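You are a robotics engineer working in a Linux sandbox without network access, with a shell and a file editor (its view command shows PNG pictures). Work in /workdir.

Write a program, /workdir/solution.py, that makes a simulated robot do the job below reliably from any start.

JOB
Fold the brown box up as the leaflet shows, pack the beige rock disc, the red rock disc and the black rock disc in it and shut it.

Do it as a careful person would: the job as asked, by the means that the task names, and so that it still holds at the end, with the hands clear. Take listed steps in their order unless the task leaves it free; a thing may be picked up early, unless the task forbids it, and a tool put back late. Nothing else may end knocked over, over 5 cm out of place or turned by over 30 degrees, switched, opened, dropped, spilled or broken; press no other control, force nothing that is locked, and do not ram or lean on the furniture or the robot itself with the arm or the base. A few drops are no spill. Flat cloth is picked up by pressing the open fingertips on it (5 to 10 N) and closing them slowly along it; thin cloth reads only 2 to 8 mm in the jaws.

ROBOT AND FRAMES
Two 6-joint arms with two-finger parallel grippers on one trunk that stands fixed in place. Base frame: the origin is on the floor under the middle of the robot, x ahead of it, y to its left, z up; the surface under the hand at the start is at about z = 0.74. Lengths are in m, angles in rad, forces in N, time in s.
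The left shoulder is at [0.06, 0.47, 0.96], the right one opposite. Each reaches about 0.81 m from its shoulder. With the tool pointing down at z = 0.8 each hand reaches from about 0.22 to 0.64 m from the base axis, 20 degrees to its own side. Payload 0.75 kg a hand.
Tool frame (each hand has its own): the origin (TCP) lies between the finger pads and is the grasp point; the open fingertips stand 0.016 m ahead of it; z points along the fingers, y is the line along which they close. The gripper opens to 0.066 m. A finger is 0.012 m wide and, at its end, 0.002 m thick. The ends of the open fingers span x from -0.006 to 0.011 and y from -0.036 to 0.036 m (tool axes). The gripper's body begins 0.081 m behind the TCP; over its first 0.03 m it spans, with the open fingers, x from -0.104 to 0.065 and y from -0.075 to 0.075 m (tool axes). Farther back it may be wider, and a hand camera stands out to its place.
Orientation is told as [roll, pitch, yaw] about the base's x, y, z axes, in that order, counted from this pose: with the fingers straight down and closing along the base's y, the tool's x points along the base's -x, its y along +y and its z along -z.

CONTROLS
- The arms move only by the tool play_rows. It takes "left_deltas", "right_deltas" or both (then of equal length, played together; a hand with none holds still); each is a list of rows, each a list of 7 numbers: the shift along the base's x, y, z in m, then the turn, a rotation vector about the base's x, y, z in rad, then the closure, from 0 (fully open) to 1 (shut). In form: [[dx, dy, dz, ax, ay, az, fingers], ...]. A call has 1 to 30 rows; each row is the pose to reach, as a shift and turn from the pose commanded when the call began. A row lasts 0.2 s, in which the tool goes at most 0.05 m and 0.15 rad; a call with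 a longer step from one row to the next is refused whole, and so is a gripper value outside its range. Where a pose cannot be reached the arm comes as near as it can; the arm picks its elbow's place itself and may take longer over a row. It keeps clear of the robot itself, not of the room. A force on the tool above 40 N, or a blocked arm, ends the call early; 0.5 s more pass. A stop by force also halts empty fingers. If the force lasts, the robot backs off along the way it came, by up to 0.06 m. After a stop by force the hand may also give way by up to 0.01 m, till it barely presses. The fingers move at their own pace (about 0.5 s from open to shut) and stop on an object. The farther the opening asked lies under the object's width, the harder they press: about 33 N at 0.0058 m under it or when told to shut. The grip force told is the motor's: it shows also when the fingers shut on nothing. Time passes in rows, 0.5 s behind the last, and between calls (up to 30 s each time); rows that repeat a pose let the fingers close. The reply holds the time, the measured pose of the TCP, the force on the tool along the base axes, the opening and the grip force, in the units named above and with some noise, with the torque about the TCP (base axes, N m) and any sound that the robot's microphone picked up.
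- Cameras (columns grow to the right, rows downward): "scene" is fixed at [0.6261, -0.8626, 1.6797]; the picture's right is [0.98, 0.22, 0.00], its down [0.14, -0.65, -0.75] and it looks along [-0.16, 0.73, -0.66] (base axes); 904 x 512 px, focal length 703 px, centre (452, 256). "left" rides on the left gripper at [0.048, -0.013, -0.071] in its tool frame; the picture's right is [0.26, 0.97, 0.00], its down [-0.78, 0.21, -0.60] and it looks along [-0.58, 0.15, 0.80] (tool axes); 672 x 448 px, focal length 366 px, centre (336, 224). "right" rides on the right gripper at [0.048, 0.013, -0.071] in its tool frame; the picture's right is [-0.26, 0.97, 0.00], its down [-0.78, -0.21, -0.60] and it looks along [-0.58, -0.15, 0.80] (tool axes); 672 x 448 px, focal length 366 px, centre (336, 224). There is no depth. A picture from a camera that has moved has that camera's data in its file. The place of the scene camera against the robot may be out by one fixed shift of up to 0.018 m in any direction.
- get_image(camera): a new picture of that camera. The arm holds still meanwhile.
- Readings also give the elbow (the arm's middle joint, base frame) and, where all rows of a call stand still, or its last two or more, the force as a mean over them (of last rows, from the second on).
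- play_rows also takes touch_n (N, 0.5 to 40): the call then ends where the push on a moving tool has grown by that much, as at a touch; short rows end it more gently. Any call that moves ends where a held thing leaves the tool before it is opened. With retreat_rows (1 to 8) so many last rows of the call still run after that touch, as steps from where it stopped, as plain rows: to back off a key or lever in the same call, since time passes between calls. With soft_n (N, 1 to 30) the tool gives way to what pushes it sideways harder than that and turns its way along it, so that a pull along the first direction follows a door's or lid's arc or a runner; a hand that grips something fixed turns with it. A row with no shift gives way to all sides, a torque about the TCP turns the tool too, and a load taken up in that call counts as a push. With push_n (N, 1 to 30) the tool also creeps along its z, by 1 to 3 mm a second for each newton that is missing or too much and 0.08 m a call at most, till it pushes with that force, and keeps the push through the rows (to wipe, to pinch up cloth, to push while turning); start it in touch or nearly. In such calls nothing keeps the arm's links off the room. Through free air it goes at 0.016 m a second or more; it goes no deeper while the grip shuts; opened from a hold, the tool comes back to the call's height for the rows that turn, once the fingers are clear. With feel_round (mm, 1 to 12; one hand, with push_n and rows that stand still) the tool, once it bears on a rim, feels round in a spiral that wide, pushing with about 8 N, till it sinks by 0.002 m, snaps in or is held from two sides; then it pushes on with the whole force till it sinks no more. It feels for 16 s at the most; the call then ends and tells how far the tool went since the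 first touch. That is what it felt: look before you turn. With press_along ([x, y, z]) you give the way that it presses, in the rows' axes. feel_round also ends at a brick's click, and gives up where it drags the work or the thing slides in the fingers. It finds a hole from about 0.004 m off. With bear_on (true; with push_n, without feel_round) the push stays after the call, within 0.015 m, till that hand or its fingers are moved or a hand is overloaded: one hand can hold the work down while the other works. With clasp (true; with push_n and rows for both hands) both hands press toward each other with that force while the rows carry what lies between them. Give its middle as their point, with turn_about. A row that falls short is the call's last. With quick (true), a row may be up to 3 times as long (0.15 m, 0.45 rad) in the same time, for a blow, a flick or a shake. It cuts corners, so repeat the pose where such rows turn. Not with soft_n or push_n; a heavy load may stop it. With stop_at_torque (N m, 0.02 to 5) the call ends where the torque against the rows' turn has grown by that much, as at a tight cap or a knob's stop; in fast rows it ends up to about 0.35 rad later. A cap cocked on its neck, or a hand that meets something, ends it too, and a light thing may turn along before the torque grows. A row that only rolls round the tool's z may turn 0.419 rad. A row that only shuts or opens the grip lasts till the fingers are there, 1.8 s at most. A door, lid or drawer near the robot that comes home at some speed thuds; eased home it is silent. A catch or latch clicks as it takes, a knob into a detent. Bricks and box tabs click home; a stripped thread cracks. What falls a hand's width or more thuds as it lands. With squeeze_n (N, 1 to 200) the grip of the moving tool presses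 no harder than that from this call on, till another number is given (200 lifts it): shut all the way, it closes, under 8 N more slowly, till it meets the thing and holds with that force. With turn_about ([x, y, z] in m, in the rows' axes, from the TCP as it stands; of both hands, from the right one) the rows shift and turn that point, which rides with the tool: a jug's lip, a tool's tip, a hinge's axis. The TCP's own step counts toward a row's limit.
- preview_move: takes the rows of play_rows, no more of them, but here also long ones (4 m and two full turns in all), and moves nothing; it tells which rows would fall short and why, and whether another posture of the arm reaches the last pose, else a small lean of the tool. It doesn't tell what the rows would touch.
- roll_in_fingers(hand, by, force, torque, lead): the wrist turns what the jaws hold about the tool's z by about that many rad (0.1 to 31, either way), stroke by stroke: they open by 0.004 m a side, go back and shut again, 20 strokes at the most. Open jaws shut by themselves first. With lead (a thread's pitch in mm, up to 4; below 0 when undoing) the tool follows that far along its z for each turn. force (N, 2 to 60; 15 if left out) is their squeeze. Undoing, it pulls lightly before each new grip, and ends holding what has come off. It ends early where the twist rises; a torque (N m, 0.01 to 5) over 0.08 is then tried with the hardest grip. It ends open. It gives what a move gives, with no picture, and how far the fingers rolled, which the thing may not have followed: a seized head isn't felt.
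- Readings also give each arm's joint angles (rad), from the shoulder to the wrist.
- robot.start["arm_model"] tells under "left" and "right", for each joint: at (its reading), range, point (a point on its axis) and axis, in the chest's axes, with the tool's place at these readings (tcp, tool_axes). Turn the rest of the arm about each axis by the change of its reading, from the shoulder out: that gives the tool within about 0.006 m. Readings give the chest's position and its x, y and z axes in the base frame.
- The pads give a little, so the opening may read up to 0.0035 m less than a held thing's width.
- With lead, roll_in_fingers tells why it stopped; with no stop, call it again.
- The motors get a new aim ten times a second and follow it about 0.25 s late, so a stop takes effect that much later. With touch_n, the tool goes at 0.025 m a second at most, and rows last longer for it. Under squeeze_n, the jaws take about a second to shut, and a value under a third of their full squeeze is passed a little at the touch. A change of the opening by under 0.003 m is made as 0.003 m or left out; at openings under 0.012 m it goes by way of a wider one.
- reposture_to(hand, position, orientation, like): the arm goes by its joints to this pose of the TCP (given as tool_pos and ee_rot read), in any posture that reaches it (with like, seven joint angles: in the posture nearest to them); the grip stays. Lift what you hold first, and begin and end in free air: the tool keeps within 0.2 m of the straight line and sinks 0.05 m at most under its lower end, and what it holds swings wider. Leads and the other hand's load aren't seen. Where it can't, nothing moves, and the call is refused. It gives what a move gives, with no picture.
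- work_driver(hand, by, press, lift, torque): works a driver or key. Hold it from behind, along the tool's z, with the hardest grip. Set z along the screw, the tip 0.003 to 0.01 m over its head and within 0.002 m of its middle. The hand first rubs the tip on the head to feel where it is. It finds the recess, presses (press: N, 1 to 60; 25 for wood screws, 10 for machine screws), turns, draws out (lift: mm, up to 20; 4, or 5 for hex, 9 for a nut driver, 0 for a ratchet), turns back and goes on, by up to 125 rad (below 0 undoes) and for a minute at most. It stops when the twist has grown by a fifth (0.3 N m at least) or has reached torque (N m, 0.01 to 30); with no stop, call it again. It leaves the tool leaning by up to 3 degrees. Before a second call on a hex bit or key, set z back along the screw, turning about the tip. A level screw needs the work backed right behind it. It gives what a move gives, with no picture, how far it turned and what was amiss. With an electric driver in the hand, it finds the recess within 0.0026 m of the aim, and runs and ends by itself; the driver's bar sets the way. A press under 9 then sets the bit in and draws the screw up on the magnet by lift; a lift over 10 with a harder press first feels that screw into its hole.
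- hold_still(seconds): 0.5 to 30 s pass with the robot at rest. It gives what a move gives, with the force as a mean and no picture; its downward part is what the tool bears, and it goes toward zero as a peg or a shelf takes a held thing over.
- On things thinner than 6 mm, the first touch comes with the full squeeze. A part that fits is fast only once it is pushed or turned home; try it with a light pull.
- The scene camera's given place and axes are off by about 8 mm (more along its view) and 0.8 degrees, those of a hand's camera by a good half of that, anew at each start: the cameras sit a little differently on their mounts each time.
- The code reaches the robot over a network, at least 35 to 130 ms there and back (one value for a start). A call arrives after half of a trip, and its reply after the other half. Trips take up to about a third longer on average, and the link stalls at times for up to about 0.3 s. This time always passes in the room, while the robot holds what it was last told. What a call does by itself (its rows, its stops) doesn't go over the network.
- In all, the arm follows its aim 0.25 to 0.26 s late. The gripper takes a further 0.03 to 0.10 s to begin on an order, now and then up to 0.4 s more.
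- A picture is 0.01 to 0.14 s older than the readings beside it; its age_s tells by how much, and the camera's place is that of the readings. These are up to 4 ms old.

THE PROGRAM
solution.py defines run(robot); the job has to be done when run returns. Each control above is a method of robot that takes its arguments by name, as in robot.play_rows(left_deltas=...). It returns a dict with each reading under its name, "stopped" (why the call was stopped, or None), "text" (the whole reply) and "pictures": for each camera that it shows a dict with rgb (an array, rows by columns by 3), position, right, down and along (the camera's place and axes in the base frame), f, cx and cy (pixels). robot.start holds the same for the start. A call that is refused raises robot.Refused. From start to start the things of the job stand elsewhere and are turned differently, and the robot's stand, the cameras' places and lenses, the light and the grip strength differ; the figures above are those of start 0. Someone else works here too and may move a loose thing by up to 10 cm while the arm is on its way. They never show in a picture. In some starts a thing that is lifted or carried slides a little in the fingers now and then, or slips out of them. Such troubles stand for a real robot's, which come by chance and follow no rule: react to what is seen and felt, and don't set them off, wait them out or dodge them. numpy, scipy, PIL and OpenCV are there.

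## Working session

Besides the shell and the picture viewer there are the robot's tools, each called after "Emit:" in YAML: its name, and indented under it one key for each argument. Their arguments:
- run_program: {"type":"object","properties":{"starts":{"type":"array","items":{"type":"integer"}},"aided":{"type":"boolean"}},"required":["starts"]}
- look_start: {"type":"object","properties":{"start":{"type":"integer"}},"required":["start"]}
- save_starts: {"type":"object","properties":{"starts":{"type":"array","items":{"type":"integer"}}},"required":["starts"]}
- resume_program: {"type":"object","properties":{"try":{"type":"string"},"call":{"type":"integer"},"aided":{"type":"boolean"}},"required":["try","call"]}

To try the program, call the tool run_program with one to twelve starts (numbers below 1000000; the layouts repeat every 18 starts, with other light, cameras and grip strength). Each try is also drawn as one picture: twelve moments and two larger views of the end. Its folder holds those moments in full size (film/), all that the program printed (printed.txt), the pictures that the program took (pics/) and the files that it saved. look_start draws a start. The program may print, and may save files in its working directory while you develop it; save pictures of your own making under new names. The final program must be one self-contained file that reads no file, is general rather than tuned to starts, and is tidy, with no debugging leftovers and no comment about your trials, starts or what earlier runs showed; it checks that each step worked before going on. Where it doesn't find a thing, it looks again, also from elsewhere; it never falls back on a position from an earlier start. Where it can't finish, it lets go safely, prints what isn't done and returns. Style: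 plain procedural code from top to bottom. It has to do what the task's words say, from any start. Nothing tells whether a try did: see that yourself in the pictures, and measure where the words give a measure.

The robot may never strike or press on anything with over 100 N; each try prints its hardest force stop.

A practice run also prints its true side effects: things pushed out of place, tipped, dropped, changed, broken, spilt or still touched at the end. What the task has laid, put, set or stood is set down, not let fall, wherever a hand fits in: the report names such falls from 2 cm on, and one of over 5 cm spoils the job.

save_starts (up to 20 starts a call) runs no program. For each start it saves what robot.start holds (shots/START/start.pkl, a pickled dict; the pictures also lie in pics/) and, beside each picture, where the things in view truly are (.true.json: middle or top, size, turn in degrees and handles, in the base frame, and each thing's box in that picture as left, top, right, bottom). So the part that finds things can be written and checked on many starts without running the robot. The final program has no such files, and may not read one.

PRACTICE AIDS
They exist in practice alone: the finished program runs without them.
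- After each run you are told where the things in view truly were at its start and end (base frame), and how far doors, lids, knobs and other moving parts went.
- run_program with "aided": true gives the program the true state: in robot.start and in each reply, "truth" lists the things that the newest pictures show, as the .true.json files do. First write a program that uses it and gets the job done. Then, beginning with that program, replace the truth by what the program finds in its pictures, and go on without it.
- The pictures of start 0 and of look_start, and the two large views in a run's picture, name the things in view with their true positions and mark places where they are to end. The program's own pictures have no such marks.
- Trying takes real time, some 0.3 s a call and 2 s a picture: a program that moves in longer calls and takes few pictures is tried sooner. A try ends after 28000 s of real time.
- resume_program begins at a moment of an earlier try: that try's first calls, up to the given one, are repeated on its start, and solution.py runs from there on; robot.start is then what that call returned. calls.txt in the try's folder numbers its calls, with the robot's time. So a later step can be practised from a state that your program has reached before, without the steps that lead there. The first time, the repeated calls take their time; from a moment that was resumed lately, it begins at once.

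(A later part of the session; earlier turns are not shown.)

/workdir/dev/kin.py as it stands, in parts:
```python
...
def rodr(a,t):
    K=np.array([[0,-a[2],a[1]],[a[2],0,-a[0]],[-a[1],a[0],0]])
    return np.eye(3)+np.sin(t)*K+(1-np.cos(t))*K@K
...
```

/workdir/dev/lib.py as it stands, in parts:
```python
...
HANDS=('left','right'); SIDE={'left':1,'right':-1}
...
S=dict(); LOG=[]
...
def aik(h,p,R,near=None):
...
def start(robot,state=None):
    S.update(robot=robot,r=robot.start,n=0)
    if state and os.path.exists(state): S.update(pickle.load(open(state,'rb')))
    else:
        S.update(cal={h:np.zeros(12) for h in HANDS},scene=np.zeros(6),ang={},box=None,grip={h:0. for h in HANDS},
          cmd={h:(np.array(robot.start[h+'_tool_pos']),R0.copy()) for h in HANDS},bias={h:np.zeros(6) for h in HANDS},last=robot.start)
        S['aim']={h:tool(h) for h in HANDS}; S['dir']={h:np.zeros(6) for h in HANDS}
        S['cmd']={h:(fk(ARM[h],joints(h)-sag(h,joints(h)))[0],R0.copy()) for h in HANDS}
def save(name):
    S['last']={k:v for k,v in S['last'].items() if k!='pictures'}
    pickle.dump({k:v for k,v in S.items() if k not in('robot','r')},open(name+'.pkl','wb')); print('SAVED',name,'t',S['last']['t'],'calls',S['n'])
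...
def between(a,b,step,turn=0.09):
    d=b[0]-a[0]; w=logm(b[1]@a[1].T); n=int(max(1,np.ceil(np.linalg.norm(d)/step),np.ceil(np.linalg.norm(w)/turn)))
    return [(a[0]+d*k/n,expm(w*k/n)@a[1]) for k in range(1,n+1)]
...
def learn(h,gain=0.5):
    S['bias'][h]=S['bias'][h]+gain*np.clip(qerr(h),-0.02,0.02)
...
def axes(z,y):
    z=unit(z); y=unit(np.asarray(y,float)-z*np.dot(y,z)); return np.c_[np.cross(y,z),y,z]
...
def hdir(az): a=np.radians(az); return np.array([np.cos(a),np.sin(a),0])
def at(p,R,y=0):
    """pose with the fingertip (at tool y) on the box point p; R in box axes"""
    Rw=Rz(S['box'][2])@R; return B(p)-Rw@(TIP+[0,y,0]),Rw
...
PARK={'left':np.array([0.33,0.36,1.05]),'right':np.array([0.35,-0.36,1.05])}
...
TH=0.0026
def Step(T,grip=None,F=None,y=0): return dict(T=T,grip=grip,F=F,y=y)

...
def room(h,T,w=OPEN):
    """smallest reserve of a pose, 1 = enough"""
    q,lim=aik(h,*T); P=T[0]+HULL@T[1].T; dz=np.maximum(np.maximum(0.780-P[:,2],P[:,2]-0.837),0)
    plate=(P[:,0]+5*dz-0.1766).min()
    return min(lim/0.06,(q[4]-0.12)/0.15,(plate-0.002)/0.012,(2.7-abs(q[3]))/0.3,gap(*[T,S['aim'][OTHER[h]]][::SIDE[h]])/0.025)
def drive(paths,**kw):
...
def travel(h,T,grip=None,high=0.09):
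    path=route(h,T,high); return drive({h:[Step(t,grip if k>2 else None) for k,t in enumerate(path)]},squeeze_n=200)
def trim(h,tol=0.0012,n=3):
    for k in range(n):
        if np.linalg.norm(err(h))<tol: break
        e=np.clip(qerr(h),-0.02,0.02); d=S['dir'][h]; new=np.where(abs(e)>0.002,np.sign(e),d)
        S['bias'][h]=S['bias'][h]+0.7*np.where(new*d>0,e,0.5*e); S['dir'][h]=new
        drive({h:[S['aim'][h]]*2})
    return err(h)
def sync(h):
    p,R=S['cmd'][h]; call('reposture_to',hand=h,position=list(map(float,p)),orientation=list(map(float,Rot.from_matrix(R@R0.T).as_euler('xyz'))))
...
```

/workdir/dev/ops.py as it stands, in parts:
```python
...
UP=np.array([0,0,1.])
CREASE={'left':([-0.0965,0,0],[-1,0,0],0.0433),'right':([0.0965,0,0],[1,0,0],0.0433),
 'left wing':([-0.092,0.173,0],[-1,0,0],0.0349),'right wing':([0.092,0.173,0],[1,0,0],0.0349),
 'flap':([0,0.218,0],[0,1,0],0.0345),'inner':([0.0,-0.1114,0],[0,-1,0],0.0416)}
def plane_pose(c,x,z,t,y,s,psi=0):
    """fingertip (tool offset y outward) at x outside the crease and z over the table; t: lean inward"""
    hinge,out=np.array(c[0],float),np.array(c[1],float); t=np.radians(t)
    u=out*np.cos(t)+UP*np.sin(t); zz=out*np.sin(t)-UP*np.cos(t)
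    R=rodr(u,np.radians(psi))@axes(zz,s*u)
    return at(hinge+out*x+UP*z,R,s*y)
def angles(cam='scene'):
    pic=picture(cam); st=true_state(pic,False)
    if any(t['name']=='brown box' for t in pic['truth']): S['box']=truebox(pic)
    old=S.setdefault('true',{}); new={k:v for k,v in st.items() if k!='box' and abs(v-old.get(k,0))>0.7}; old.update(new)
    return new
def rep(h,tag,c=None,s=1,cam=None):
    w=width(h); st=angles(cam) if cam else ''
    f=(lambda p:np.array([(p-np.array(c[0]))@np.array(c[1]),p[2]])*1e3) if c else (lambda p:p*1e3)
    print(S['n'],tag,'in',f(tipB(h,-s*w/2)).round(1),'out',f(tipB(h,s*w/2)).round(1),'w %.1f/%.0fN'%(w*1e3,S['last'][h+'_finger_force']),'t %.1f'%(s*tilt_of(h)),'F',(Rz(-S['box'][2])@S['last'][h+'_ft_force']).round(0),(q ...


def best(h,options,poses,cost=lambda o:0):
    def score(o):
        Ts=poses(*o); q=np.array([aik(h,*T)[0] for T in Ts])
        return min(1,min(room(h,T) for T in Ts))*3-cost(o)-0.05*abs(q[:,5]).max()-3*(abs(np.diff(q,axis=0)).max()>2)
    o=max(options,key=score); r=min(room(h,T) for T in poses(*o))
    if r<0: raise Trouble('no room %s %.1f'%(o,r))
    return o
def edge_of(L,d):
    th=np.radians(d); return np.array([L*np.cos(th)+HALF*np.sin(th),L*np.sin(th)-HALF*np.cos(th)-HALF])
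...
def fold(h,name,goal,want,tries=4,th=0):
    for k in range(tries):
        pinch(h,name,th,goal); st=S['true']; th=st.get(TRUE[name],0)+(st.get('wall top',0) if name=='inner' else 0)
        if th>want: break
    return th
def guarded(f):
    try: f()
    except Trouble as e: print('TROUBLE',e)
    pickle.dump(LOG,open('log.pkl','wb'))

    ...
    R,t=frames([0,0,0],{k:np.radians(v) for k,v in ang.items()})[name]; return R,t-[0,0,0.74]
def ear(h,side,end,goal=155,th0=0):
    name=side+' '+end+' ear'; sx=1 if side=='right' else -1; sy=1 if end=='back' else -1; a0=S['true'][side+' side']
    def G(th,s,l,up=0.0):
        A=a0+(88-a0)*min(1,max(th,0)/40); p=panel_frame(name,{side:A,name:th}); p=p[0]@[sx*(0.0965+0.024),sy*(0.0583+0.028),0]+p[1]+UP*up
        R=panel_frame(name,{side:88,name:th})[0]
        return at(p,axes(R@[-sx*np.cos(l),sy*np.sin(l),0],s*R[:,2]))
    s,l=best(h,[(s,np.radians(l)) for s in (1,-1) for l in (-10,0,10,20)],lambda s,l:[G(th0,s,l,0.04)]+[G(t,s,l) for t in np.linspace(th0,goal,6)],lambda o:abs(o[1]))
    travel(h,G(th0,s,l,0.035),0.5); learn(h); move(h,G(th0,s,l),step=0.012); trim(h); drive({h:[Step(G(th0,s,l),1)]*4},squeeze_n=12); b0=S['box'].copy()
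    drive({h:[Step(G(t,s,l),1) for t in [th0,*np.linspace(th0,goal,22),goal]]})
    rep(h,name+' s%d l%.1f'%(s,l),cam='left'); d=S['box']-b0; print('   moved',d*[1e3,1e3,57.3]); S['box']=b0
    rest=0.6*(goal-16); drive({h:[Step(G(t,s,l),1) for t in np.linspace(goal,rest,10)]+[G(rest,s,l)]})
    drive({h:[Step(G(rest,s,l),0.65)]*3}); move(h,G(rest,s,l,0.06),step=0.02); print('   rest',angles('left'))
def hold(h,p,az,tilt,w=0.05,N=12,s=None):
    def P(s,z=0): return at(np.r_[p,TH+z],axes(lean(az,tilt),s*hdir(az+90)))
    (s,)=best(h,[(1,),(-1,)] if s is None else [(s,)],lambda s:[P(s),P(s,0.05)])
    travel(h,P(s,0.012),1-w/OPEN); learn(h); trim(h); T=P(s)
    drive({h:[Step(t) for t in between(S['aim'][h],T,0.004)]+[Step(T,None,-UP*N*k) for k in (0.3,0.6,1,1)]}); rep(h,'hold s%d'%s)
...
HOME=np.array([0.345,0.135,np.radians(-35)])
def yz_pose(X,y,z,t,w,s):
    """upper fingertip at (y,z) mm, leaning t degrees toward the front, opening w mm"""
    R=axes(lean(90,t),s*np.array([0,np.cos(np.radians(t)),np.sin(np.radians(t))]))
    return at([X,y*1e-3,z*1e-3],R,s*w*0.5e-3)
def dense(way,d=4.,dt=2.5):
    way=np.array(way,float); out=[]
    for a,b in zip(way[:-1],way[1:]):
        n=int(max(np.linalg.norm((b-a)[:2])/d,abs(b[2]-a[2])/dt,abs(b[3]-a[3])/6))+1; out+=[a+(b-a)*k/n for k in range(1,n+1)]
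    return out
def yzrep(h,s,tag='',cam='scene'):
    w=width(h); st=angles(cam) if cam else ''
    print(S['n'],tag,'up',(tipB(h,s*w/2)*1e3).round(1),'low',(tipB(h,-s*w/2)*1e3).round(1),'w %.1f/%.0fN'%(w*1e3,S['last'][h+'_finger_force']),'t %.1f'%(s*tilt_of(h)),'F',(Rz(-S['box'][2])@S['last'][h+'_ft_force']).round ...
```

Emit:
resume_program:
  try: "runs/031_start17"
  call: 307
  aided: true

```text
start 17: the program ran to its end; ended at 571 s after 12 calls; force stops 0; side effects: disc box is still touched; picture: runs/032_start17/film.png
truly, at the start (base frame, m): brown box middle [0.323, 0.096, 0.741], turned -53.0 degrees; rock disc middle [0.495, -0.156, 0.753], turned -60.0 degrees; brown box inside top [0.325, 0.097, 0.743], turned -53.0 degrees; rock disc middle [0.552, -0.099, 0.753], turned -45.0 degrees; rock disc middle [0.608, -0.043, 0.753], turned -30.0 degrees; brown box back wall middle [0.39, 0.147, 0.741], turned to -0.0 degrees (shut 90.0, open 0.0); brown box front wall middle [0.257, 0.046, 0.741], turned to -0.0 degrees (shut 90.0, open 0.0); brown box right side middle [0.395, 0.002, 0.741], turned to 0.0 degrees (shut 90.0, open 0.0); brown box wall top middle [0.237, 0.031, 0.741], turned to -0.0 degrees (shut 90.0, open 0.0); brown box right front ear middle [0.327, -0.049, 0.741], turned to -0.0 degrees (shut 90.0, open 0.0); brown box right back ear middle [0.461, 0.053, 0.741], turned to 0.0 degrees (shut 90.0, open 0.0); brown box left side middle [0.252, 0.19, 0.741], turned to 0.0 degrees (shut 90.0, open 0.0); brown box inner wall middle [0.218, 0.016, 0.741], turned to 0.0 degrees (shut 90.0, open 0.0); brown box lid middle [0.452, 0.194, 0.741], turned to -0.0 degrees (shut 90.0, open 0.0); brown box left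 back ear middle [0.318, 0.24, 0.741], turned to 0.0 degrees (shut 90.0, open 0.0); brown box left front ear middle [0.184, 0.138, 0.741], turned to -0.0 degrees (shut 90.0, open 0.0)
truly, at the end (base frame, m): brown box middle [0.357, 0.099, 0.741], turned -33.0 degrees; rock disc middle [0.495, -0.156, 0.753], turned -60.0 degrees; brown box inside top [0.358, 0.1, 0.743], turned -33.0 degrees; rock disc middle [0.552, -0.099, 0.753], turned -45.0 degrees; rock disc middle [0.608, -0.043, 0.753], turned -30.0 degrees; brown box back wall middle [0.403, 0.168, 0.741], turned to 0.0 degrees (shut 90.0, open 0.0); brown box left back ear middle [0.326, 0.194, 0.768], turned to 78.5 degrees (shut 90.0, open 0.0); brown box left side middle [0.272, 0.154, 0.762], turned to 75.3 degrees (shut 90.0, open 0.0); brown box right back ear middle [0.459, 0.107, 0.77], turned to 78.9 degrees (shut 90.0, open 0.0); brown box left front ear middle [0.256, 0.085, 0.769], turned to 71.5 degrees (shut 90.0, open 0.0); brown box front wall middle [0.312, 0.029, 0.742], turned to 0.1 degrees (shut 90.0, open 0.0); brown box right side middle [0.444, 0.042, 0.762], turned to 70.7 degrees (shut 90.0, open 0.0); brown box right front ear middle [0.388, 0.001, 0.77], turned to 75.3 degrees (shut 90.0, open 0.0); brown box wall top middle [0.298, 0.008, 0.743], turned to 17.7 degrees (shut 90.0, open 0.0); brown box lid middle [0.445, 0.234, 0.742], turned to -0.0 degrees (shut 90.0, open 0.0); brown box inner wall middle [0.286, -0.011, 0.75], turned to -0.3 degrees (shut 90.0, open 0.0)
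truly, parts that move: brown box back wall turns from 90 (shut) to 0 (open) degrees: -0 at the start, -0 to 0.4 on the way, 0 at the end; brown box front wall turns from 90 (shut) to 0 (open) degrees: -0 at the start, -1.2 to 0.1 on the way, 0.1 at the end; brown box right side turns from 90 (shut) to 0 (open) degrees: 0 at the start, 0 to 70.8 on the way, 70.7 at the end; brown box wall top turns from 90 (shut) to 0 (open) degrees: -0 at the start, -0 to 42.9 on the way, 17.7 at the end; brown box right front ear turns from 90 (shut) to 0 (open) degrees: -0 at the start, -0 to 75.6 on the way, 75.3 at the end; brown box right back ear turns from 90 (shut) to 0 (open) degrees: 0 at the start, 0 to 79.2 on the way, 78.9 at the end; brown box left side turns from 90 (shut) to 0 (open) degrees: 0 at the start, 0 to 76.4 on the way, 75.3 at the end; brown box inner wall turns from 90 (shut) to 0 (open) degrees: 0 at the start, -1.1 to 14.2 on the way, -0.3 at the end
carried [ 0.0013 -0.0004  0.0016] {'left side': 75.3}
{} [ 0.3561  0.0996 -0.5764]
318 hold s-1 in [ 1.3 17.8  4.1] out [-37.7  11.1   4.1] w 39.6/0N t 0.1 F [-0.  1. 31.] [ -2.   9. -11.   1.  -1.   2.] 
{} [ 0.3572  0.0986 -0.5755]
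SAVED held t 570.9 calls 319
1 [np.float64(-1.3), np.float64(-1.3), np.float64(-1.3), np.float64(-1.3), np.float64(-1.3), np.float64(-1.3), np.float64(-1.2), np.float64(-1.1), np.float64(-0.9), np.float64(-0.4), np.float64(0.3), np.float64(0.4), np.float64(-0.1), np.float64(-0.4), np.float64(1.7), np.float64(1.3), np.float64(1.2), np.float64(1.2), np.float64(1.2)]
-1 [np.float64(-2.1), np.float64(-1.9), np.float64(-1.4), np.float64(-1.2), np.float64(-1.2), np.float64(-1.1), np.float64(-1.0), np.float64(-0.9), np.float64(-0.5), np.float64(-0.4), np.float64(0.3), np.float64(0.4), np.float64(-0.1), np.float64(-0.4), np.float64(1.5), np.float64(1.1), np.float64(1.0), np.float64(1.0), np.float64(1.1)]
TROUBLE no room (1,) -1.3
```

```bash
cd /workdir; python - <<'E'
s=open('dev/ops.py').read()
s=s.replace("def yz_pose(X,y,z,t,w,s):","def yz_pose(X,y,z,t,w,s,psi=0):")
s=s.replace("    return at([X,y*1e-3,z*1e-3],R,s*w*0.5e-3)","    return at([X,y*1e-3,z*1e-3],rodr(s*R[:,1],np.radians(psi))@R,s*w*0.5e-3)")
open('dev/ops.py','w').write(s)
E
cat > dev/t32.py <<'E'
import sys; sys.path.insert(0,'/workdir/dev')
from ops import *
S.update(pickle.load(open('/workdir/runs/032_start17/held.pkl','rb')))
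h='right'
way=[(-165,8,45,0),(-160,2,45,0),(-150,2,45,0),(-143,10,45,0),(-134,22,45,0),(-127,37,45,0),(-117,51,45,0),(-105,62,45,0),(-90,69,45,0),(-70,72,42,0),(-52,70,40,0),(-42,66,40,0),(-42,66,40,42),(-32,60,42,44),(-25,50,30,45),(-25,38,17,41),(-33,24,12,32),(-45,17,12,20),(-53,15,12,9)]
for X in (0.02,0.05):
 for psi in (-25,-15,15,20,25):
  for s in (1,-1):
    print(X,psi,s,np.round([room(h,yz_pose(X,*p,s,psi)) for p in way],1))
print(np.array([aik(h,*yz_pose(0.03,*p,1,20))[0] for p in way]).round(2))
E
python dev/t32.py
```

```text
0.02 -25 1 [-1.4 -1.2 -0.7 -0.4 -0.   0.3  1.1  1.5  0.1  0.8  1.1  0.8  1.4  0.9  0.6  0.2 -0.2 -0.1 -0. ]
0.02 -25 -1 [-6.  -5.8 -5.4 -5.  -4.6 -4.3 -3.2 -1.8  0.1  1.7  1.   0.6  0.5 -0.6  0.6  0.2 -0.2 -0.2 -0.1]
0.02 -15 1 [-0.8 -0.5 -0.1  0.2  0.7  1.   2.1  2.   1.3  1.4  1.3  0.9  1.5  1.3  0.7  0.2 -0.2 -0.1 -0.1]
0.02 -15 -1 [-5.6 -5.4 -4.9 -4.6 -4.2 -2.6 -1.2  2.1  2.1  1.8  1.1  0.8  1.4  1.2  0.6  0.2 -0.3 -0.2 -0.1]
0.02 15 1 [0.8 0.8 0.9 1.  1.3 1.6 1.5 1.3 1.2 1.2 1.4 1.3 1.3 1.2 1.3 0.9 1.  1.1 1.2]
0.02 15 -1 [-1.6 -1.4 -0.9 -0.6  1.2  1.5  1.4  1.3  1.2  1.1  1.3  1.1  1.2  1.1  1.2  0.7  0.8  1.   1. ]
0.02 20 1 [1.5 1.5 1.6 1.7 2.  2.3 2.2 2.  2.  2.  1.4 1.3 1.9 1.7 1.5 1.  1.1 1.4 1.4]
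0.02 20 -1 [-0.  -0.6 -0.2  1.7  1.9  2.2  2.1  2.   1.9  1.1  1.3  1.1  1.8  0.9  1.3  0.9  1.   1.2  1.3]
0.02 25 1 [2.1 2.1 2.2 2.3 2.5 2.8 2.8 2.8 2.7 2.  1.5 1.3 1.9 1.7 1.5 1.2 1.3 1.5 1.6]
0.02 25 -1 [2.  0.2 0.6 2.2 2.5 2.7 2.8 2.7 1.1 0.6 1.3 1.1 1.8 0.6 1.4 1.  1.1 1.4 1.4]
0.05 -25 1 [ 0.7  0.9  1.4  1.7  2.1  2.4  3.2  2.   0.5  0.6  1.7  1.3  1.8  0.7  0.9  0.1 -0.4 -0.2 -0.1]
0.05 -25 -1 [-3.9 -3.7 -3.3 -2.9 -2.5 -2.2 -1.2  0.3  2.2  2.2  1.5  1.1  1.7  1.4  0.8 -0.  -0.5 -0.3 -0.2]
0.05 -15 1 [1.3 1.4 1.5 1.7 2.  2.  1.9 1.8 1.7 1.5 1.9 1.7 1.7 1.3 1.2 0.7 0.2 0.3 0.3]
0.05 -15 -1 [-3.5 -3.3 -2.8 -2.5 -2.1 -0.5  0.9  1.8  1.7  1.7  1.8  1.5  1.8  1.7  1.1  0.5  0.   0.1  0.2]
0.05 15 1 [1.2 1.2 1.3 1.5 1.7 1.9 1.7 1.6 1.5 1.5 1.7 1.8 1.6 1.5 1.9 1.7 1.7 2.  2.1]
0.05 15 -1 [0.5 0.7 1.2 1.4 1.6 1.9 1.7 1.6 1.5 1.5 1.7 1.7 1.5 1.4 1.8 1.6 1.6 1.9 2. ]
0.05 20 1 [1.9 1.9 2.  2.1 2.4 2.5 2.4 2.3 2.3 2.3 2.4 2.1 2.3 2.1 1.9 1.8 1.8 2.  2.1]
0.05 20 -1 [1.8 1.5 1.9 2.1 2.3 2.5 2.4 2.3 1.4 1.  2.2 2.  2.3 0.9 1.8 1.7 1.7 1.9 2. ]
0.05 25 1 [2.5 2.5 2.5 2.7 2.9 3.1 3.1 3.1 3.  2.8 2.4 2.1 2.5 2.1 1.9 1.8 1.8 2.1 2.2]
0.05 25 -1 [2.4 2.3 2.5 2.6 2.8 3.  3.1 2.3 0.7 0.6 2.2 2.  2.  0.6 1.8 1.7 1.7 2.  2.1]
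[[ 0.86  0.62  2.14  2.21  0.57 -0.83]
 [ 0.86  0.65  2.12  2.21  0.57 -0.83]
 [ 0.86  0.66  2.08  2.19  0.55 -0.8 ]
 [ 0.86  0.65  2.05  2.14  0.53 -0.74]
 [ 0.87  0.62  2.03  2.07  0.5  -0.65]
 [ 0.87  0.59  2.01  1.98  0.48 -0.55]
 [ 0.87  0.57  1.97  1.88  0.46 -0.43]
 [ 0.88  0.56  1.92  1.77  0.44 -0.31]
 [ 0.88  0.58  1.86  1.66  0.43 -0.19]
 [ 0.89  0.61  1.73  1.35  0.43  0.15]
 [ 0.89  0.66  1.62  1.15  0.45  0.37]
 [ 0.9   0.7   1.56  1.12  0.46  0.41]
 [ 0.89  0.69  1.65  1.26  0.44  0.26]
 [ 0.89  0.72  1.62  1.36  0.43  0.15]
 [ 0.9   0.78  1.42  0.77  0.59  0.81]
 [ 0.91  0.89  1.16  0.49  0.89  1.16]
 [ 0.91  0.95  1.06  0.44  1.    1.23]
 [ 0.91  0.94  1.11  0.45  0.97  1.21]
 [ 0.91  0.93  1.13  0.45  0.96  1.21]]
```

```bash
cd /workdir; cat > solution.py <<'E'
import sys; sys.path.insert(0,'/workdir/dev')
from ops import *
def job():
    h='right'; X=0.04; psi=20; s=1
    way=[(-165,8,45,0),(-160,2,45,0),(-150,2,45,0),(-143,10,45,0),(-134,22,45,0),(-127,37,45,0),(-117,51,45,0),(-105,62,45,0),(-90,69,45,0),(-70,72,42,0),(-52,70,40,0),(-42,66,40,0),(-42,66,40,42),(-32,60,42,44),(-25,50,30,45),(-25,38,17,41),(-33,24,10,32),(-45,17,8,20),(-53,15,8,9)]
    travel(h,yz_pose(X,*way[0],s,psi),1); learn(h); trim(h); yzrep(h,s,'start')
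    for i,j in ((0,2),(2,5),(5,8),(8,10),(10,11),(11,12),(12,13),(13,14),(14,15),(15,16),(16,17),(17,18)):
        rows=[Step(yz_pose(X,*p,s,psi),1-p[3]/66) for p in dense(way[i:j+1])]
        drive({h:rows+rows[-1:]},squeeze_n=20); yzrep(h,s,way[j])
    save('rolled')
def run(robot):
    start(robot,'/workdir/runs/032_start17/held.pkl'); guarded(job)
E
```

```text
(no output)
```

Emit:
resume_program:
  try: "runs/032_start17"
  call: 319
  aided: true

```text
start 17: the program ran to its end; ended at 604 s after 27 calls; force stops 0; side effects: disc box is still touched; disc box roll is still touched; disc box inner is still touched; picture: runs/033_start17/film.png
truly, at the start (base frame, m): brown box middle [0.323, 0.096, 0.741], turned -53.0 degrees; rock disc middle [0.495, -0.156, 0.753], turned -60.0 degrees; brown box inside top [0.325, 0.097, 0.743], turned -53.0 degrees; rock disc middle [0.552, -0.099, 0.753], turned -45.0 degrees; rock disc middle [0.608, -0.043, 0.753], turned -30.0 degrees; brown box back wall middle [0.39, 0.147, 0.741], turned to -0.0 degrees (shut 90.0, open 0.0); brown box front wall middle [0.257, 0.046, 0.741], turned to -0.0 degrees (shut 90.0, open 0.0); brown box right side middle [0.395, 0.002, 0.741], turned to 0.0 degrees (shut 90.0, open 0.0); brown box wall top middle [0.237, 0.031, 0.741], turned to -0.0 degrees (shut 90.0, open 0.0); brown box right front ear middle [0.327, -0.049, 0.741], turned to -0.0 degrees (shut 90.0, open 0.0); brown box right back ear middle [0.461, 0.053, 0.741], turned to 0.0 degrees (shut 90.0, open 0.0); brown box left side middle [0.252, 0.19, 0.741], turned to 0.0 degrees (shut 90.0, open 0.0); brown box inner wall middle [0.218, 0.016, 0.741], turned to 0.0 degrees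 (shut 90.0, open 0.0); brown box lid middle [0.452, 0.194, 0.741], turned to -0.0 degrees (shut 90.0, open 0.0); brown box left back ear middle [0.318, 0.24, 0.741], turned to 0.0 degrees (shut 90.0, open 0.0); brown box left front ear middle [0.184, 0.138, 0.741], turned to -0.0 degrees (shut 90.0, open 0.0)
truly, at the end (base frame, m): brown box middle [0.358, 0.099, 0.741], turned -33.0 degrees; rock disc middle [0.495, -0.156, 0.753], turned -60.0 degrees; brown box inside top [0.359, 0.101, 0.743], turned -33.0 degrees; rock disc middle [0.552, -0.099, 0.753], turned -45.0 degrees; rock disc middle [0.608, -0.043, 0.753], turned -30.0 degrees; brown box right front ear middle [0.412, 0.021, 0.768], turned to 140.7 degrees (shut 90.0, open 0.0); brown box wall top middle [0.331, 0.056, 0.785], turned to 62.7 degrees (shut 90.0, open 0.0); brown box inner wall middle [0.343, 0.076, 0.791], turned to 4.8 degrees (shut 90.0, open 0.0); brown box back wall middle [0.403, 0.169, 0.741], turned to 0.0 degrees (shut 90.0, open 0.0); brown box front wall middle [0.327, 0.05, 0.763], turned to 99.7 degrees (shut 90.0, open 0.0); brown box left back ear middle [0.324, 0.196, 0.77], turned to 78.5 degrees (shut 90.0, open 0.0); brown box right side middle [0.445, 0.043, 0.762], turned to 70.2 degrees (shut 90.0, open 0.0); brown box left side middle [0.271, 0.155, 0.762], turned to 70.5 degrees (shut 90.0, open 0.0); brown box left front ear middle [0.264, 0.115, 0.767], turned to 140.6 degrees (shut 90.0, open 0.0); brown box right back ear middle [0.46, 0.108, 0.77], turned to 78.9 degrees (shut 90.0, open 0.0); brown box lid middle [0.445, 0.235, 0.742], turned to -0.0 degrees (shut 90.0, open 0.0)
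truly, parts that move: brown box back wall turns from 90 (shut) to 0 (open) degrees: -0 at the start, -0 to 0.4 on the way, 0 at the end; brown box front wall turns from 90 (shut) to 0 (open) degrees: -0 at the start, -0 to 101.1 on the way, 99.7 at the end; brown box right side turns from 90 (shut) to 0 (open) degrees: 0 at the start, 0 to 72.6 on the way, 70.2 at the end; brown box wall top turns from 90 (shut) to 0 (open) degrees: -0 at the start, -0 to 62.7 on the way, 62.7 at the end; brown box right front ear turns from 90 (shut) to 0 (open) degrees: -0 at the start, -0 to 140.8 on the way, 140.7 at the end; brown box right back ear turns from 90 (shut) to 0 (open) degrees: 0 at the start, 0 to 78.9 on the way, 78.9 at the end; brown box left side turns from 90 (shut) to 0 (open) degrees: 0 at the start, 0 to 76.4 on the way, 70.5 at the end; brown box inner wall turns from 90 (shut) to 0 (open) degrees: 0 at the start, -0.3 to 13.1 on the way, 4.8 at the end
7] low [  40.2 -164.4    7.7] w 0.0/25N t 45.2 F [-0. -3.  1.] {}
324 (-150, 2, 45, 0) up [  40.9 -149.1    3.4] low [  40.9 -149.1    3.4] w 0.0/26N t 45.4 F [ 1. -4.  3.] {}
326 (-127, 37, 45, 0) up [  41.  -130.    33.9] low [  41.  -130.    33.9] w 0.0/25N t 44.7 F [ 0. -4. -4.] {'inner wall': 9.0, 'wall top': 37.8, 'front wall': 8.4}
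328 (-90, 69, 45, 0) up [ 39.8 -92.4  68.1] low [ 39.8 -92.4  68.1] w 0.0/25N t 44.7 F [-1. -7.  2.] {'front wall': 46.6, 'left side': 74.3, 'left front ear': 72.6}
330 (-52, 70, 40, 0) up [ 40.7 -52.   69.5] low [ 40.7 -52.   69.5] w 0.0/25N t 39.9 F [ 1. -8.  3.] {'inner wall': 6.1, 'right front ear': 91.5, 'wall top': 31.5, 'front wall': 85.2, 'left side': 70.3, 'right side': 67.9, 'left front ear': 90.8}
332 (-42, 66, 40, 0) up [ 41.5 -41.7  67.3] low [ 41.5 -41.7  67.3] w 0.0/26N t 40.0 F [-1. -8.  3.] {'right front ear': 105.1, 'front wall': 94.2, 'left side': 71.1, 'left front ear': 104.0}
334 (-42, 66, 40, 42) up [ 40.6 -39.3  71.5] low [ 40.6 -71.6  43.8] w 42.6/0N t 40.5 F [ 1.  4. -0.] {'right front ear': 103.6, 'front wall': 93.5, 'right side': 69.3, 'left front ear': 102.7}
336 (-32, 60, 42, 44) up [ 40.3 -29.7  64.2] low [ 40.5 -61.1  35.2] w 42.7/1N t 42.8 F [ 0. -6.  7.] {'right front ear': 113.5, 'wall top': 40.9, 'inner wall': 9.4, 'front wall': 96.7, 'right side': 71.1, 'left front ear': 113.3}
338 (-25, 50, 30, 45) up [ 41.4 -22.7  57.9] low [ 41.6 -62.   34.5] w 45.7/0N t 30.7 F [-1. -8.  7.] {'right front ear': 131.8, 'wall top': 49.5, 'inner wall': 11.9, 'front wall': 100.2, 'left front ear': 129.9}
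340 (-25, 38, 17, 41) up [ 41.4 -20.7  55.4] low [ 41.6 -60.5  42. ] w 42.0/0N t 18.7 F [  0. -16.  16.] {'right front ear': 135.0, 'wall top': 51.1, 'inner wall': 13.0, 'front wall': 101.1, 'left side': 71.8, 'left front ear': 133.8}
342 (-33, 24, 10, 32) up [ 41.2 -20.5  53.8] low [ 41.2 -51.5  46.4] w 31.8/1N t 13.5 F [ -0. -10.  19.] {'right front ear': 137.1, 'wall top': 53.5, 'right side': 72.0, 'left side': 72.5, 'left front ear': 136.4}
344 (-45, 17, 8, 20) up [ 41.1 -27.   52.9] low [ 40.9 -47.3  48.4] w 20.8/4N t 12.6 F [ 0. -2. 19.] {'right front ear': 139.4, 'inner wall': 8.9, 'wall top': 58.4, 'left front ear': 139.7}
346 (-53, 15, 8, 9) up [ 41.3 -36.6  50.7] low [ 41.3 -46.2  48.6] w 9.8/3N t 12.0 F [ 1.  9. 14.] {'right front ear': 140.8, 'wall top': 62.7, 'inner wall': 4.8, 'front wall': 99.7, 'right side': 70.2, 'left side': 70.5, 'left front ear': 140.6}
SAVED rolled t 603.7 calls 346
```

```bash
cd /workdir; python - <<'E'
import pickle,json,glob,numpy as np
L=pickle.load(open('dev/lay.pkl','rb')); print(type(L)); 
for l in (L if isinstance(L,list) else L.items()): print(str(l)[:260])
E
cat dev/rect.py; ls shots/0 shots/0/pics
```

```text
<class 'dict'>
(0, {'box': array([ 0.317     ,  0.175     , -0.78539816]), 'discs': [[0.455, -0.065, 0.753], [0.496, -0.134, 0.753], [0.537, -0.202, 0.753]], 'tray': {'name': 'disc tray', 'centre': [0.496, -0.134, 0.744], 'size': [0.1, 0.26, 0.008], 'yaw': -149.0, 'tilt': 0,
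(1, {'box': array([ 0.372     ,  0.075     , -1.20427718]), 'discs': [[0.603, -0.215, 0.753], [0.561, -0.148, 0.753], [0.518, -0.08, 0.753]], 'tray': {'name': 'disc tray', 'centre': [0.561, -0.148, 0.744], 'size': [0.1, 0.26, 0.008], 'yaw': 32.0, 'tilt': 0, 'f
(2, {'box': array([ 0.322     ,  0.18      , -0.83775804]), 'discs': [[0.471, -0.029, 0.753], [0.539, -0.072, 0.753], [0.606, -0.115, 0.753]], 'tray': None, 'leaf': None})
(3, {'box': array([ 0.357     ,  0.063     , -0.64577182]), 'discs': [[0.443, -0.185, 0.753], [0.512, -0.225, 0.753], [0.582, -0.265, 0.753]], 'tray': {'name': 'disc tray', 'centre': [0.512, -0.225, 0.744], 'size': [0.1, 0.26, 0.008], 'yaw': -120.0, 'tilt': 0,
(4, {'box': array([ 0.318     ,  0.087     , -0.57595865]), 'discs': [[0.495, -0.156, 0.753], [0.552, -0.099, 0.753], [0.608, -0.042, 0.753]], 'tray': {'name': 'disc tray', 'centre': [0.552, -0.099, 0.744], 'size': [0.1, 0.26, 0.008], 'yaw': -45.0, 'tilt': 0, 
(5, {'box': array([ 0.335    ,  0.1      , -0.9424778]), 'discs': [[0.61, -0.196, 0.753], [0.539, -0.161, 0.753], [0.467, -0.126, 0.753]], 'tray': None, 'leaf': None})
(6, {'box': array([ 0.382     ,  0.22      , -0.80285146]), 'discs': [[0.558, 0.023, 0.753], [0.587, -0.052, 0.753], [0.616, -0.126, 0.753]], 'tray': None, 'leaf': None})
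(7, {'box': array([ 0.37      ,  0.091     , -0.76794487]), 'discs': [[0.583, -0.309, 0.753], [0.523, -0.256, 0.753], [0.463, -0.203, 0.753]], 'tray': None, 'leaf': None})
(8, {'box': array([ 0.325     ,  0.159     , -0.78539816]), 'discs': [[0.553, -0.154, 0.753], [0.499, -0.094, 0.753], [0.446, -0.035, 0.753]], 'tray': None, 'leaf': None})
(9, {'box': array([ 0.294     ,  0.091     , -0.62831853]), 'discs': [[0.619, -0.18, 0.753], [0.542, -0.157, 0.753], [0.465, -0.135, 0.753]], 'tray': None, 'leaf': None})
(10, {'box': array([ 0.32     ,  0.101    , -0.9250245]), 'discs': [[0.485, -0.111, 0.753], [0.535, -0.174, 0.753], [0.585, -0.236, 0.753]], 'tray': {'name': 'disc tray', 'centre': [0.535, -0.174, 0.744], 'size': [0.1, 0.26, 0.008], 'yaw': -141.0, 'tilt': 0, '
(11, {'box': array([ 0.364     ,  0.066     , -0.90757121]), 'discs': [[0.675, -0.243, 0.753], [0.62, -0.184, 0.753], [0.565, -0.126, 0.753]], 'tray': None, 'leaf': None})
(12, {'box': array([ 0.314     ,  0.094     , -0.95993109]), 'discs': [[0.495, -0.156, 0.753], [0.552, -0.099, 0.753], [0.608, -0.043, 0.753]], 'tray': {'name': 'disc tray', 'centre': [0.552, -0.099, 0.744], 'size': [0.1, 0.26, 0.008], 'yaw': -45.0, 'tilt': 0,
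(13, {'box': array([ 0.374     ,  0.08      , -0.48869219]), 'discs': [[0.608, -0.094, 0.753], [0.62, -0.173, 0.753], [0.632, -0.252, 0.753]], 'tray': None, 'leaf': None})
(14, {'box': array([ 0.313     ,  0.075     , -1.08210414]), 'discs': [[0.487, -0.065, 0.753], [0.524, -0.136, 0.753], [0.56, -0.207, 0.753]], 'tray': None, 'leaf': None})
(15, {'box': array([ 0.329     ,  0.18      , -0.82030475]), 'discs': [[0.538, -0.204, 0.753], [0.503, -0.132, 0.753], [0.469, -0.059, 0.753]], 'tray': {'name': 'disc tray', 'centre': [0.503, -0.132, 0.744], 'size': [0.1, 0.26, 0.008], 'yaw': 25.0, 'tilt': 0, 
(16, {'box': array([ 0.324    ,  0.105    , -0.9424778]), 'discs': [[0.413, -0.121, 0.753], [0.467, -0.179, 0.753], [0.521, -0.238, 0.753]], 'tray': None, 'leaf': None})
(17, {'box': array([ 0.323    ,  0.096    , -0.9250245]), 'discs': [[0.495, -0.156, 0.753], [0.552, -0.099, 0.753], [0.608, -0.043, 0.753]], 'tray': None, 'leaf': None})
import numpy as np, cv2, pickle, json
L=pickle.load(open('runs/003_start17/log.pkl','rb'))
def rect(pic,c,yaw,z=0.743,s=3000):
    X,Y=np.meshgrid(np.arange(-0.17,0.17,1/s),np.arange(0.28,-0.18,-1/s))
    cy,sy=np.cos(yaw),np.sin(yaw)
    P=np.stack([c[0]+cy*X-sy*Y,c[1]+sy*X+cy*Y,0*X+z],-1)-pic['position']
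    d=P@np.array(pic['along'])
    u=pic['cx']+pic['f']*(P@np.array(pic['right']))/d; v=pic['cy']+pic['f']*(P@np.array(pic['down']))/d
    im=cv2.remap(pic['rgb'],(u-.5).astype('f4'),(v-.5).astype('f4'),cv2.INTER_CUBIC)
    for x in np.arange(-0.16,0.17,0.02):
        for y in np.arange(-0.16,0.28,0.02):
            cv2.circle(im,(int((x+0.17)*s),int((0.28-y)*s)),2 if abs(x)>1e-6 and abs(y)>1e-6 else 4,(255,0,0),-1)
    return im
a=rect(L[0][1]['pictures']['scene'],(0.323,0.096),np.radians(-53))
b=rect(L[2][1]['pictures']['left'],(0.323,0.096),np.radians(-53))
cv2.imwrite('v/a.png',np.hstack([a,b])[...,::-1])
print(L[2][1]['truth'])
shots/0:
pics
start.pkl

shots/0/pics:
000_left.json
000_left.png
000_left.true.json
000_right.json
000_right.png
000_right.true.json
000_scene.json
000_scene.png
000_scene.true.json
```

View /workdir/v/top0.png

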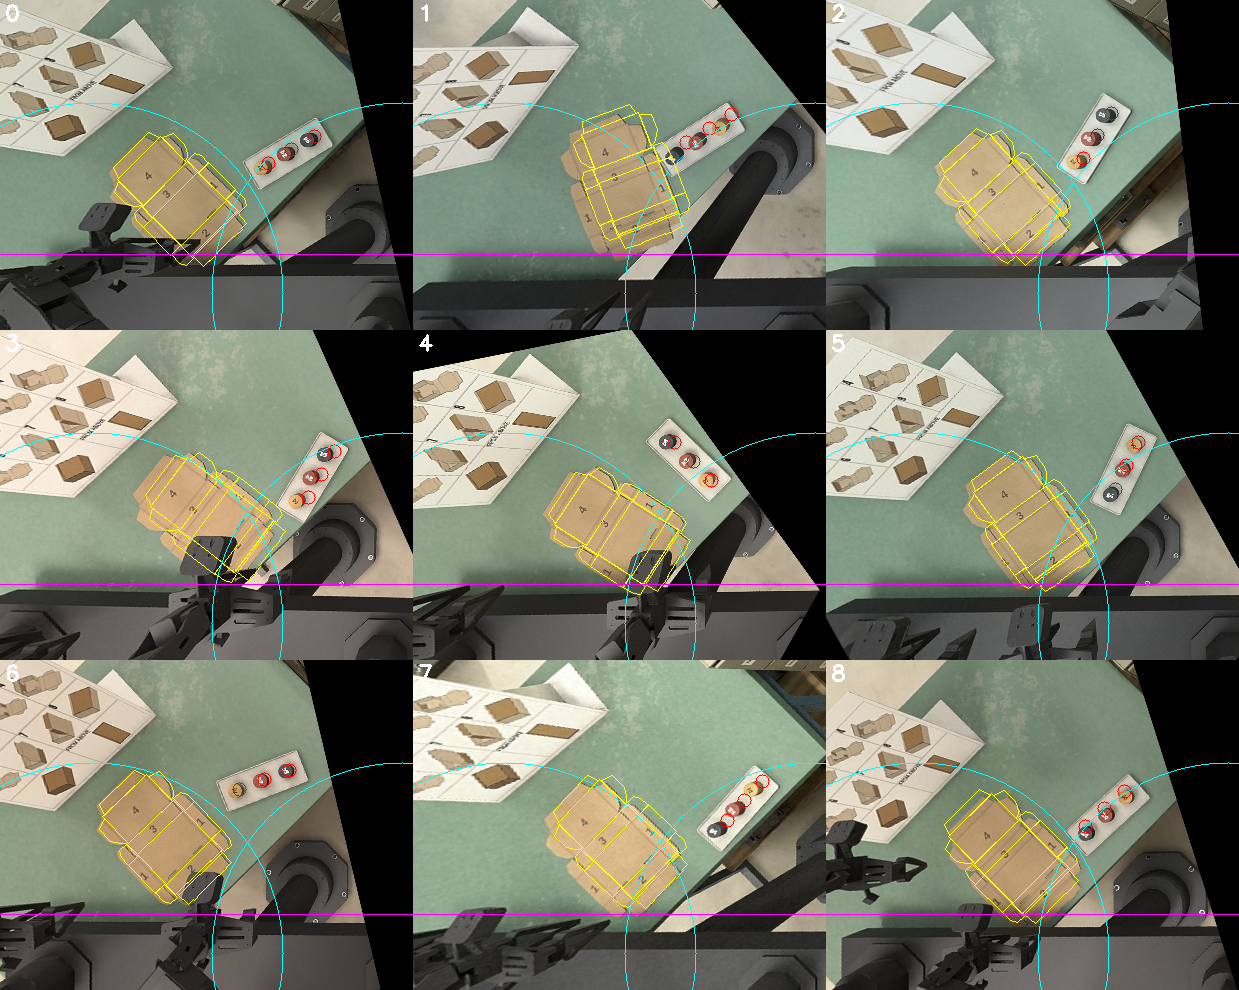

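```bash
cd /workdir; cat >> dev/ops.py <<'E'
def drag(pose,h='left',N=14):
    b0=S['box'].copy()
    def G(az,tilt,k,z=0):
        S['box']=b0+(pose-b0)*k; T=at([0,0.03,TH+z],rodr(hdir(az),np.radians(tilt))@axes(-UP,hdir(az))); S['box']=b0; return T
    o=best(h,[(az,t) for az in range(0,360,30) for t in (-15,0,15)],lambda *o:[G(*o,k) for k in (0,.5,1)],lambda o:0.03*abs(o[1]))
    travel(h,G(*o,0,0.012),0); learn(h); trim(h); F=-UP*N; T=G(*o,0)
    rows=[Step(G(*o,k),0,F) for k in np.linspace(0,1,int(np.linalg.norm((pose-b0)*[1,1,0.15])/0.006)+2)]
    drive({h:[Step(t) for t in between(S['aim'][h],T,0.004)]+[Step(T,0,F*k) for k in (0.3,0.6,1)]+rows+rows[-1:]}); rep(h,'drag')
    drive({h:[Step(G(*o,1))]*2+[G(*o,1,z) for z in (0.01,0.03,0.06)]}); angles(); print('dragged',o,S['box']-pose)
def sweep(h,name,th0,goal=166,into=0.002):
    c=CREASE[name]; L=c[2]; e0=edge_of(L,th0)+[0,TH]; z0=max(0.002,e0[1]-0.02); r0=min(z0+0.85*(L-e0[1]),L-0.014)
    def tip(th):
        a=np.radians(th)
        if th<90: e=edge_of(L,th)+[0,TH]; return e[0]-into*(90-th)/(90-th0),z0+(r0-z0)*(e[1]-e0[1])/(L+HALF-e0[1])
        r=r0+(L-0.011-r0)*(th-90)/(goal-90); return r*np.cos(a)+HALF*np.sin(a),HALF+r*np.sin(a)-HALF*np.cos(a)
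    P=lambda p,s,psi:plane_pose(c,p[0],p[1]+0.003*abs(np.sin(np.radians(psi))),0,OPEN/2,s,psi)
    first=(e0[0]+0.008,z0); rest=0.6*(goal-14)
    s,psi=best(h,[(s,psi) for s in (1,-1) for psi in range(-25,26,5)],lambda s,psi:[P(p,s,psi) for p in (first,(first[0],0.06),tip(90),tip(goal))],lambda o:0.03*abs(o[1]))
    travel(h,P((first[0],z0+0.01),s,psi),0); learn(h); trim(h); b0=S['box'].copy()
    rows=[first,(e0[0]+0.003,z0)]+[tip(t) for t in np.linspace(th0,goal,26)]+[tip(goal)]*2
    drive({h:[P(p,s,psi) for p in rows]}); rep(h,'swept',c,s,'scene'); print('   moved',(S['box']-b0)*[1e3,1e3,57.3]); S['box']=b0
    x,z=tip(rest)
    drive({h:[P(p,s,psi) for p in [tip(t) for t in np.linspace(goal,rest,14)]+[(x+0.004,z),(x+0.009,z),(x+0.012,z+0.02),(x+0.012,z+0.045)]]}); print('   rest',angles())
E
python - <<'E'
s=open('/workdir/dev/ops.py').read()
s=s.replace("def ear(h,side,end,goal=155,th0=0):","def ear(h,side,end,goal=168,th0=0):").replace("sy*(0.0583+0.028),0]+p[1]","sy*(0.0583+0.031),0]+p[1]").replace("a0+(88-a0)*min","a0+(87-a0)*min").replace("*4},squeeze_n=12); b0","*4},squeeze_n=16); b0")
open('/workdir/dev/ops.py','w').write(s)
E
cat > solution.py <<'E'
import sys; sys.path.insert(0,'/workdir/dev')
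from ops import *
def job():
    for h in HANDS: sync(h); S['bias'][h]*=0
    print(angles()); drag(np.array([0.368,0.13,np.radians(-32)])); travel('left',(PARK['left'],R0)); angles()
    hold('right',[0.015,-0.125],115,48); print(angles(),S['box']); save('held')
    for side in ('left','right'):
        th=fold('left',side,140,15,5); save(side+'1'); sweep('left',side,th)
    save('sides')
def run(robot):
    start(robot,'/workdir/runs/007_start17/cal.pkl'); guarded(job)
E
```

```text
(no output)
```

Emit:
resume_program:
  try: "runs/007_start17"
  call: 28
  aided: true

```text
start 17: the program ran to its end; ended at 54 s after 12 calls; force stops 0; side effects: none; picture: runs/034_start17/film.png
truly, at the start (base frame, m): brown box middle [0.323, 0.096, 0.741], turned -53.0 degrees; rock disc middle [0.495, -0.156, 0.753], turned -60.0 degrees; brown box inside top [0.325, 0.097, 0.743], turned -53.0 degrees; rock disc middle [0.552, -0.099, 0.753], turned -45.0 degrees; rock disc middle [0.608, -0.043, 0.753], turned -30.0 degrees; brown box back wall middle [0.39, 0.147, 0.741], turned to -0.0 degrees (shut 90.0, open 0.0); brown box front wall middle [0.257, 0.046, 0.741], turned to -0.0 degrees (shut 90.0, open 0.0); brown box right side middle [0.395, 0.002, 0.741], turned to 0.0 degrees (shut 90.0, open 0.0); brown box wall top middle [0.237, 0.031, 0.741], turned to -0.0 degrees (shut 90.0, open 0.0); brown box right front ear middle [0.327, -0.049, 0.741], turned to -0.0 degrees (shut 90.0, open 0.0); brown box right back ear middle [0.461, 0.053, 0.741], turned to 0.0 degrees (shut 90.0, open 0.0); brown box left side middle [0.252, 0.19, 0.741], turned to 0.0 degrees (shut 90.0, open 0.0); brown box inner wall middle [0.218, 0.016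, 0.741], turned to 0.0 degrees (shut 90.0, open 0.0); brown box lid middle [0.452, 0.194, 0.741], turned to -0.0 degrees (shut 90.0, open 0.0); brown box left back ear middle [0.318, 0.24, 0.741], turned to 0.0 degrees (shut 90.0, open 0.0); brown box left front ear middle [0.184, 0.138, 0.741], turned to -0.0 degrees (shut 90.0, open 0.0)
truly, at the end (base frame, m): brown box middle [0.345, 0.125, 0.742], turned -48.0 degrees; rock disc middle [0.495, -0.156, 0.753], turned -60.0 degrees; brown box inside top [0.346, 0.126, 0.743], turned -48.0 degrees; rock disc middle [0.552, -0.099, 0.753], turned -45.0 degrees; rock disc middle [0.608, -0.043, 0.753], turned -30.0 degrees; brown box left lid wing middle [0.394, 0.315, 0.742], turned to 0.0 degrees (shut 90.0, open 0.0); brown box left back ear middle [0.327, 0.268, 0.742], turned to 0.0 degrees (shut 90.0, open 0.0); brown box left side middle [0.265, 0.213, 0.742], turned to 0.0 degrees (shut 90.0, open 0.0); brown box lid middle [0.464, 0.234, 0.742], turned to 0.0 degrees (shut 90.0, open 0.0); brown box back wall middle [0.407, 0.181, 0.741], turned to 0.0 degrees (shut 90.0, open 0.0); brown box lid flap middle [0.519, 0.283, 0.742], turned to 0.0 degrees (shut 90.0, open 0.0); brown box left front ear middle [0.202, 0.155, 0.742], turned to -0.0 degrees (shut 90.0, open 0.0); brown box right lid wing middle [0.539, 0.156, 0.742], turned to 0.0 degrees (shut 90.0, open 0.0); brown box front wall middle [0.283, 0.069, 0.742], turned to -0.0 degrees (shut 90.0, open 0.0); brown box right back ear middle [0.485, 0.094, 0.742], turned to 0.0 degrees (shut 90.0, open 0.0); disc box leaflet middle [0.712, 0.37, 0.873], turned -35.0 degrees
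truly, parts that move: brown box back wall turns from 90 (shut) to 0 (open) degrees: -0 at the start, -0 to -0 on the way, 0 at the end; brown box front wall turns from 90 (shut) to 0 (open) degrees: -0 at the start, -0 to -0 on the way, -0 at the end; brown box right side turns from 90 (shut) to 0 (open) degrees: 0 at the start, 0 to 0 on the way, 0 at the end; brown box wall top turns from 90 (shut) to 0 (open) degrees: -0 at the start, -0 to -0 on the way, 0 at the end; brown box right front ear turns from 90 (shut) to 0 (open) degrees: -0 at the start, -0 to -0 on the way, -0 at the end; brown box right back ear turns from 90 (shut) to 0 (open) degrees: 0 at the start, 0 to 0 on the way, 0 at the end; brown box left side turns from 90 (shut) to 0 (open) degrees: 0 at the start, 0 to 0 on the way, 0 at the end; brown box inner wall turns from 90 (shut) to 0 (open) degrees: 0 at the start, 0 to 0 on the way, -0 at the end
{}
36 drag in [ 1.8 39.3  2.6] out [-19.3 101.1   2.3] w 65.3/0N t -0.3 F [ 4. -3. 10.] [-28.  -0.   0.  -8.  -2.   8.] 
dragged (90, 0) [-0.0232 -0.0046 -0.274 ]
TROUBLE no room (1,) -1.7
```

```bash
cd /workdir; python - <<'E'
s=open('/workdir/dev/ops.py').read()
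s=s.replace("T=at([0,0.03,TH+z],","T=at([-0.111,0.172,TH+z],").replace("for az in range(0,360,30) for t in (-15,0,15)","for az in (90,270) for t in (-15,0,15)").replace("(pose-b0)*[1,1,0.15])/0.006)","(pose-b0)*[1,1,0.2])/0.006)")
open('/workdir/dev/ops.py','w').write(s)
E
cat > solution.py <<'E'
import sys; sys.path.insert(0,'/workdir/dev')
from ops import *
def job():
    for h in HANDS: sync(h); S['bias'][h]*=0
    print(angles()); A=np.array([0.368,0.13,np.radians(-32)])
    for k in range(3):
        if np.linalg.norm((S['box']-A)*[1,1,0.15])>0.008: drag(A)
    travel('left',(PARK['left'],R0)); angles()
    hold('right',[0.015,-0.125],115,48); print(angles(),S['box']); save('held')
    for side in ('left','right'):
        th=fold('left',side,140,15,5); save(side+'1'); sweep('left',side,th)
    save('sides')
def run(robot):
    start(robot,'/workdir/runs/007_start17/cal.pkl'); guarded(job)
E
cat > last.sh <<'E'
#!/bin/sh
cat $(ls -d /workdir/runs/* | tail -1)/printed.txt
E
```

```text
(no output)
```

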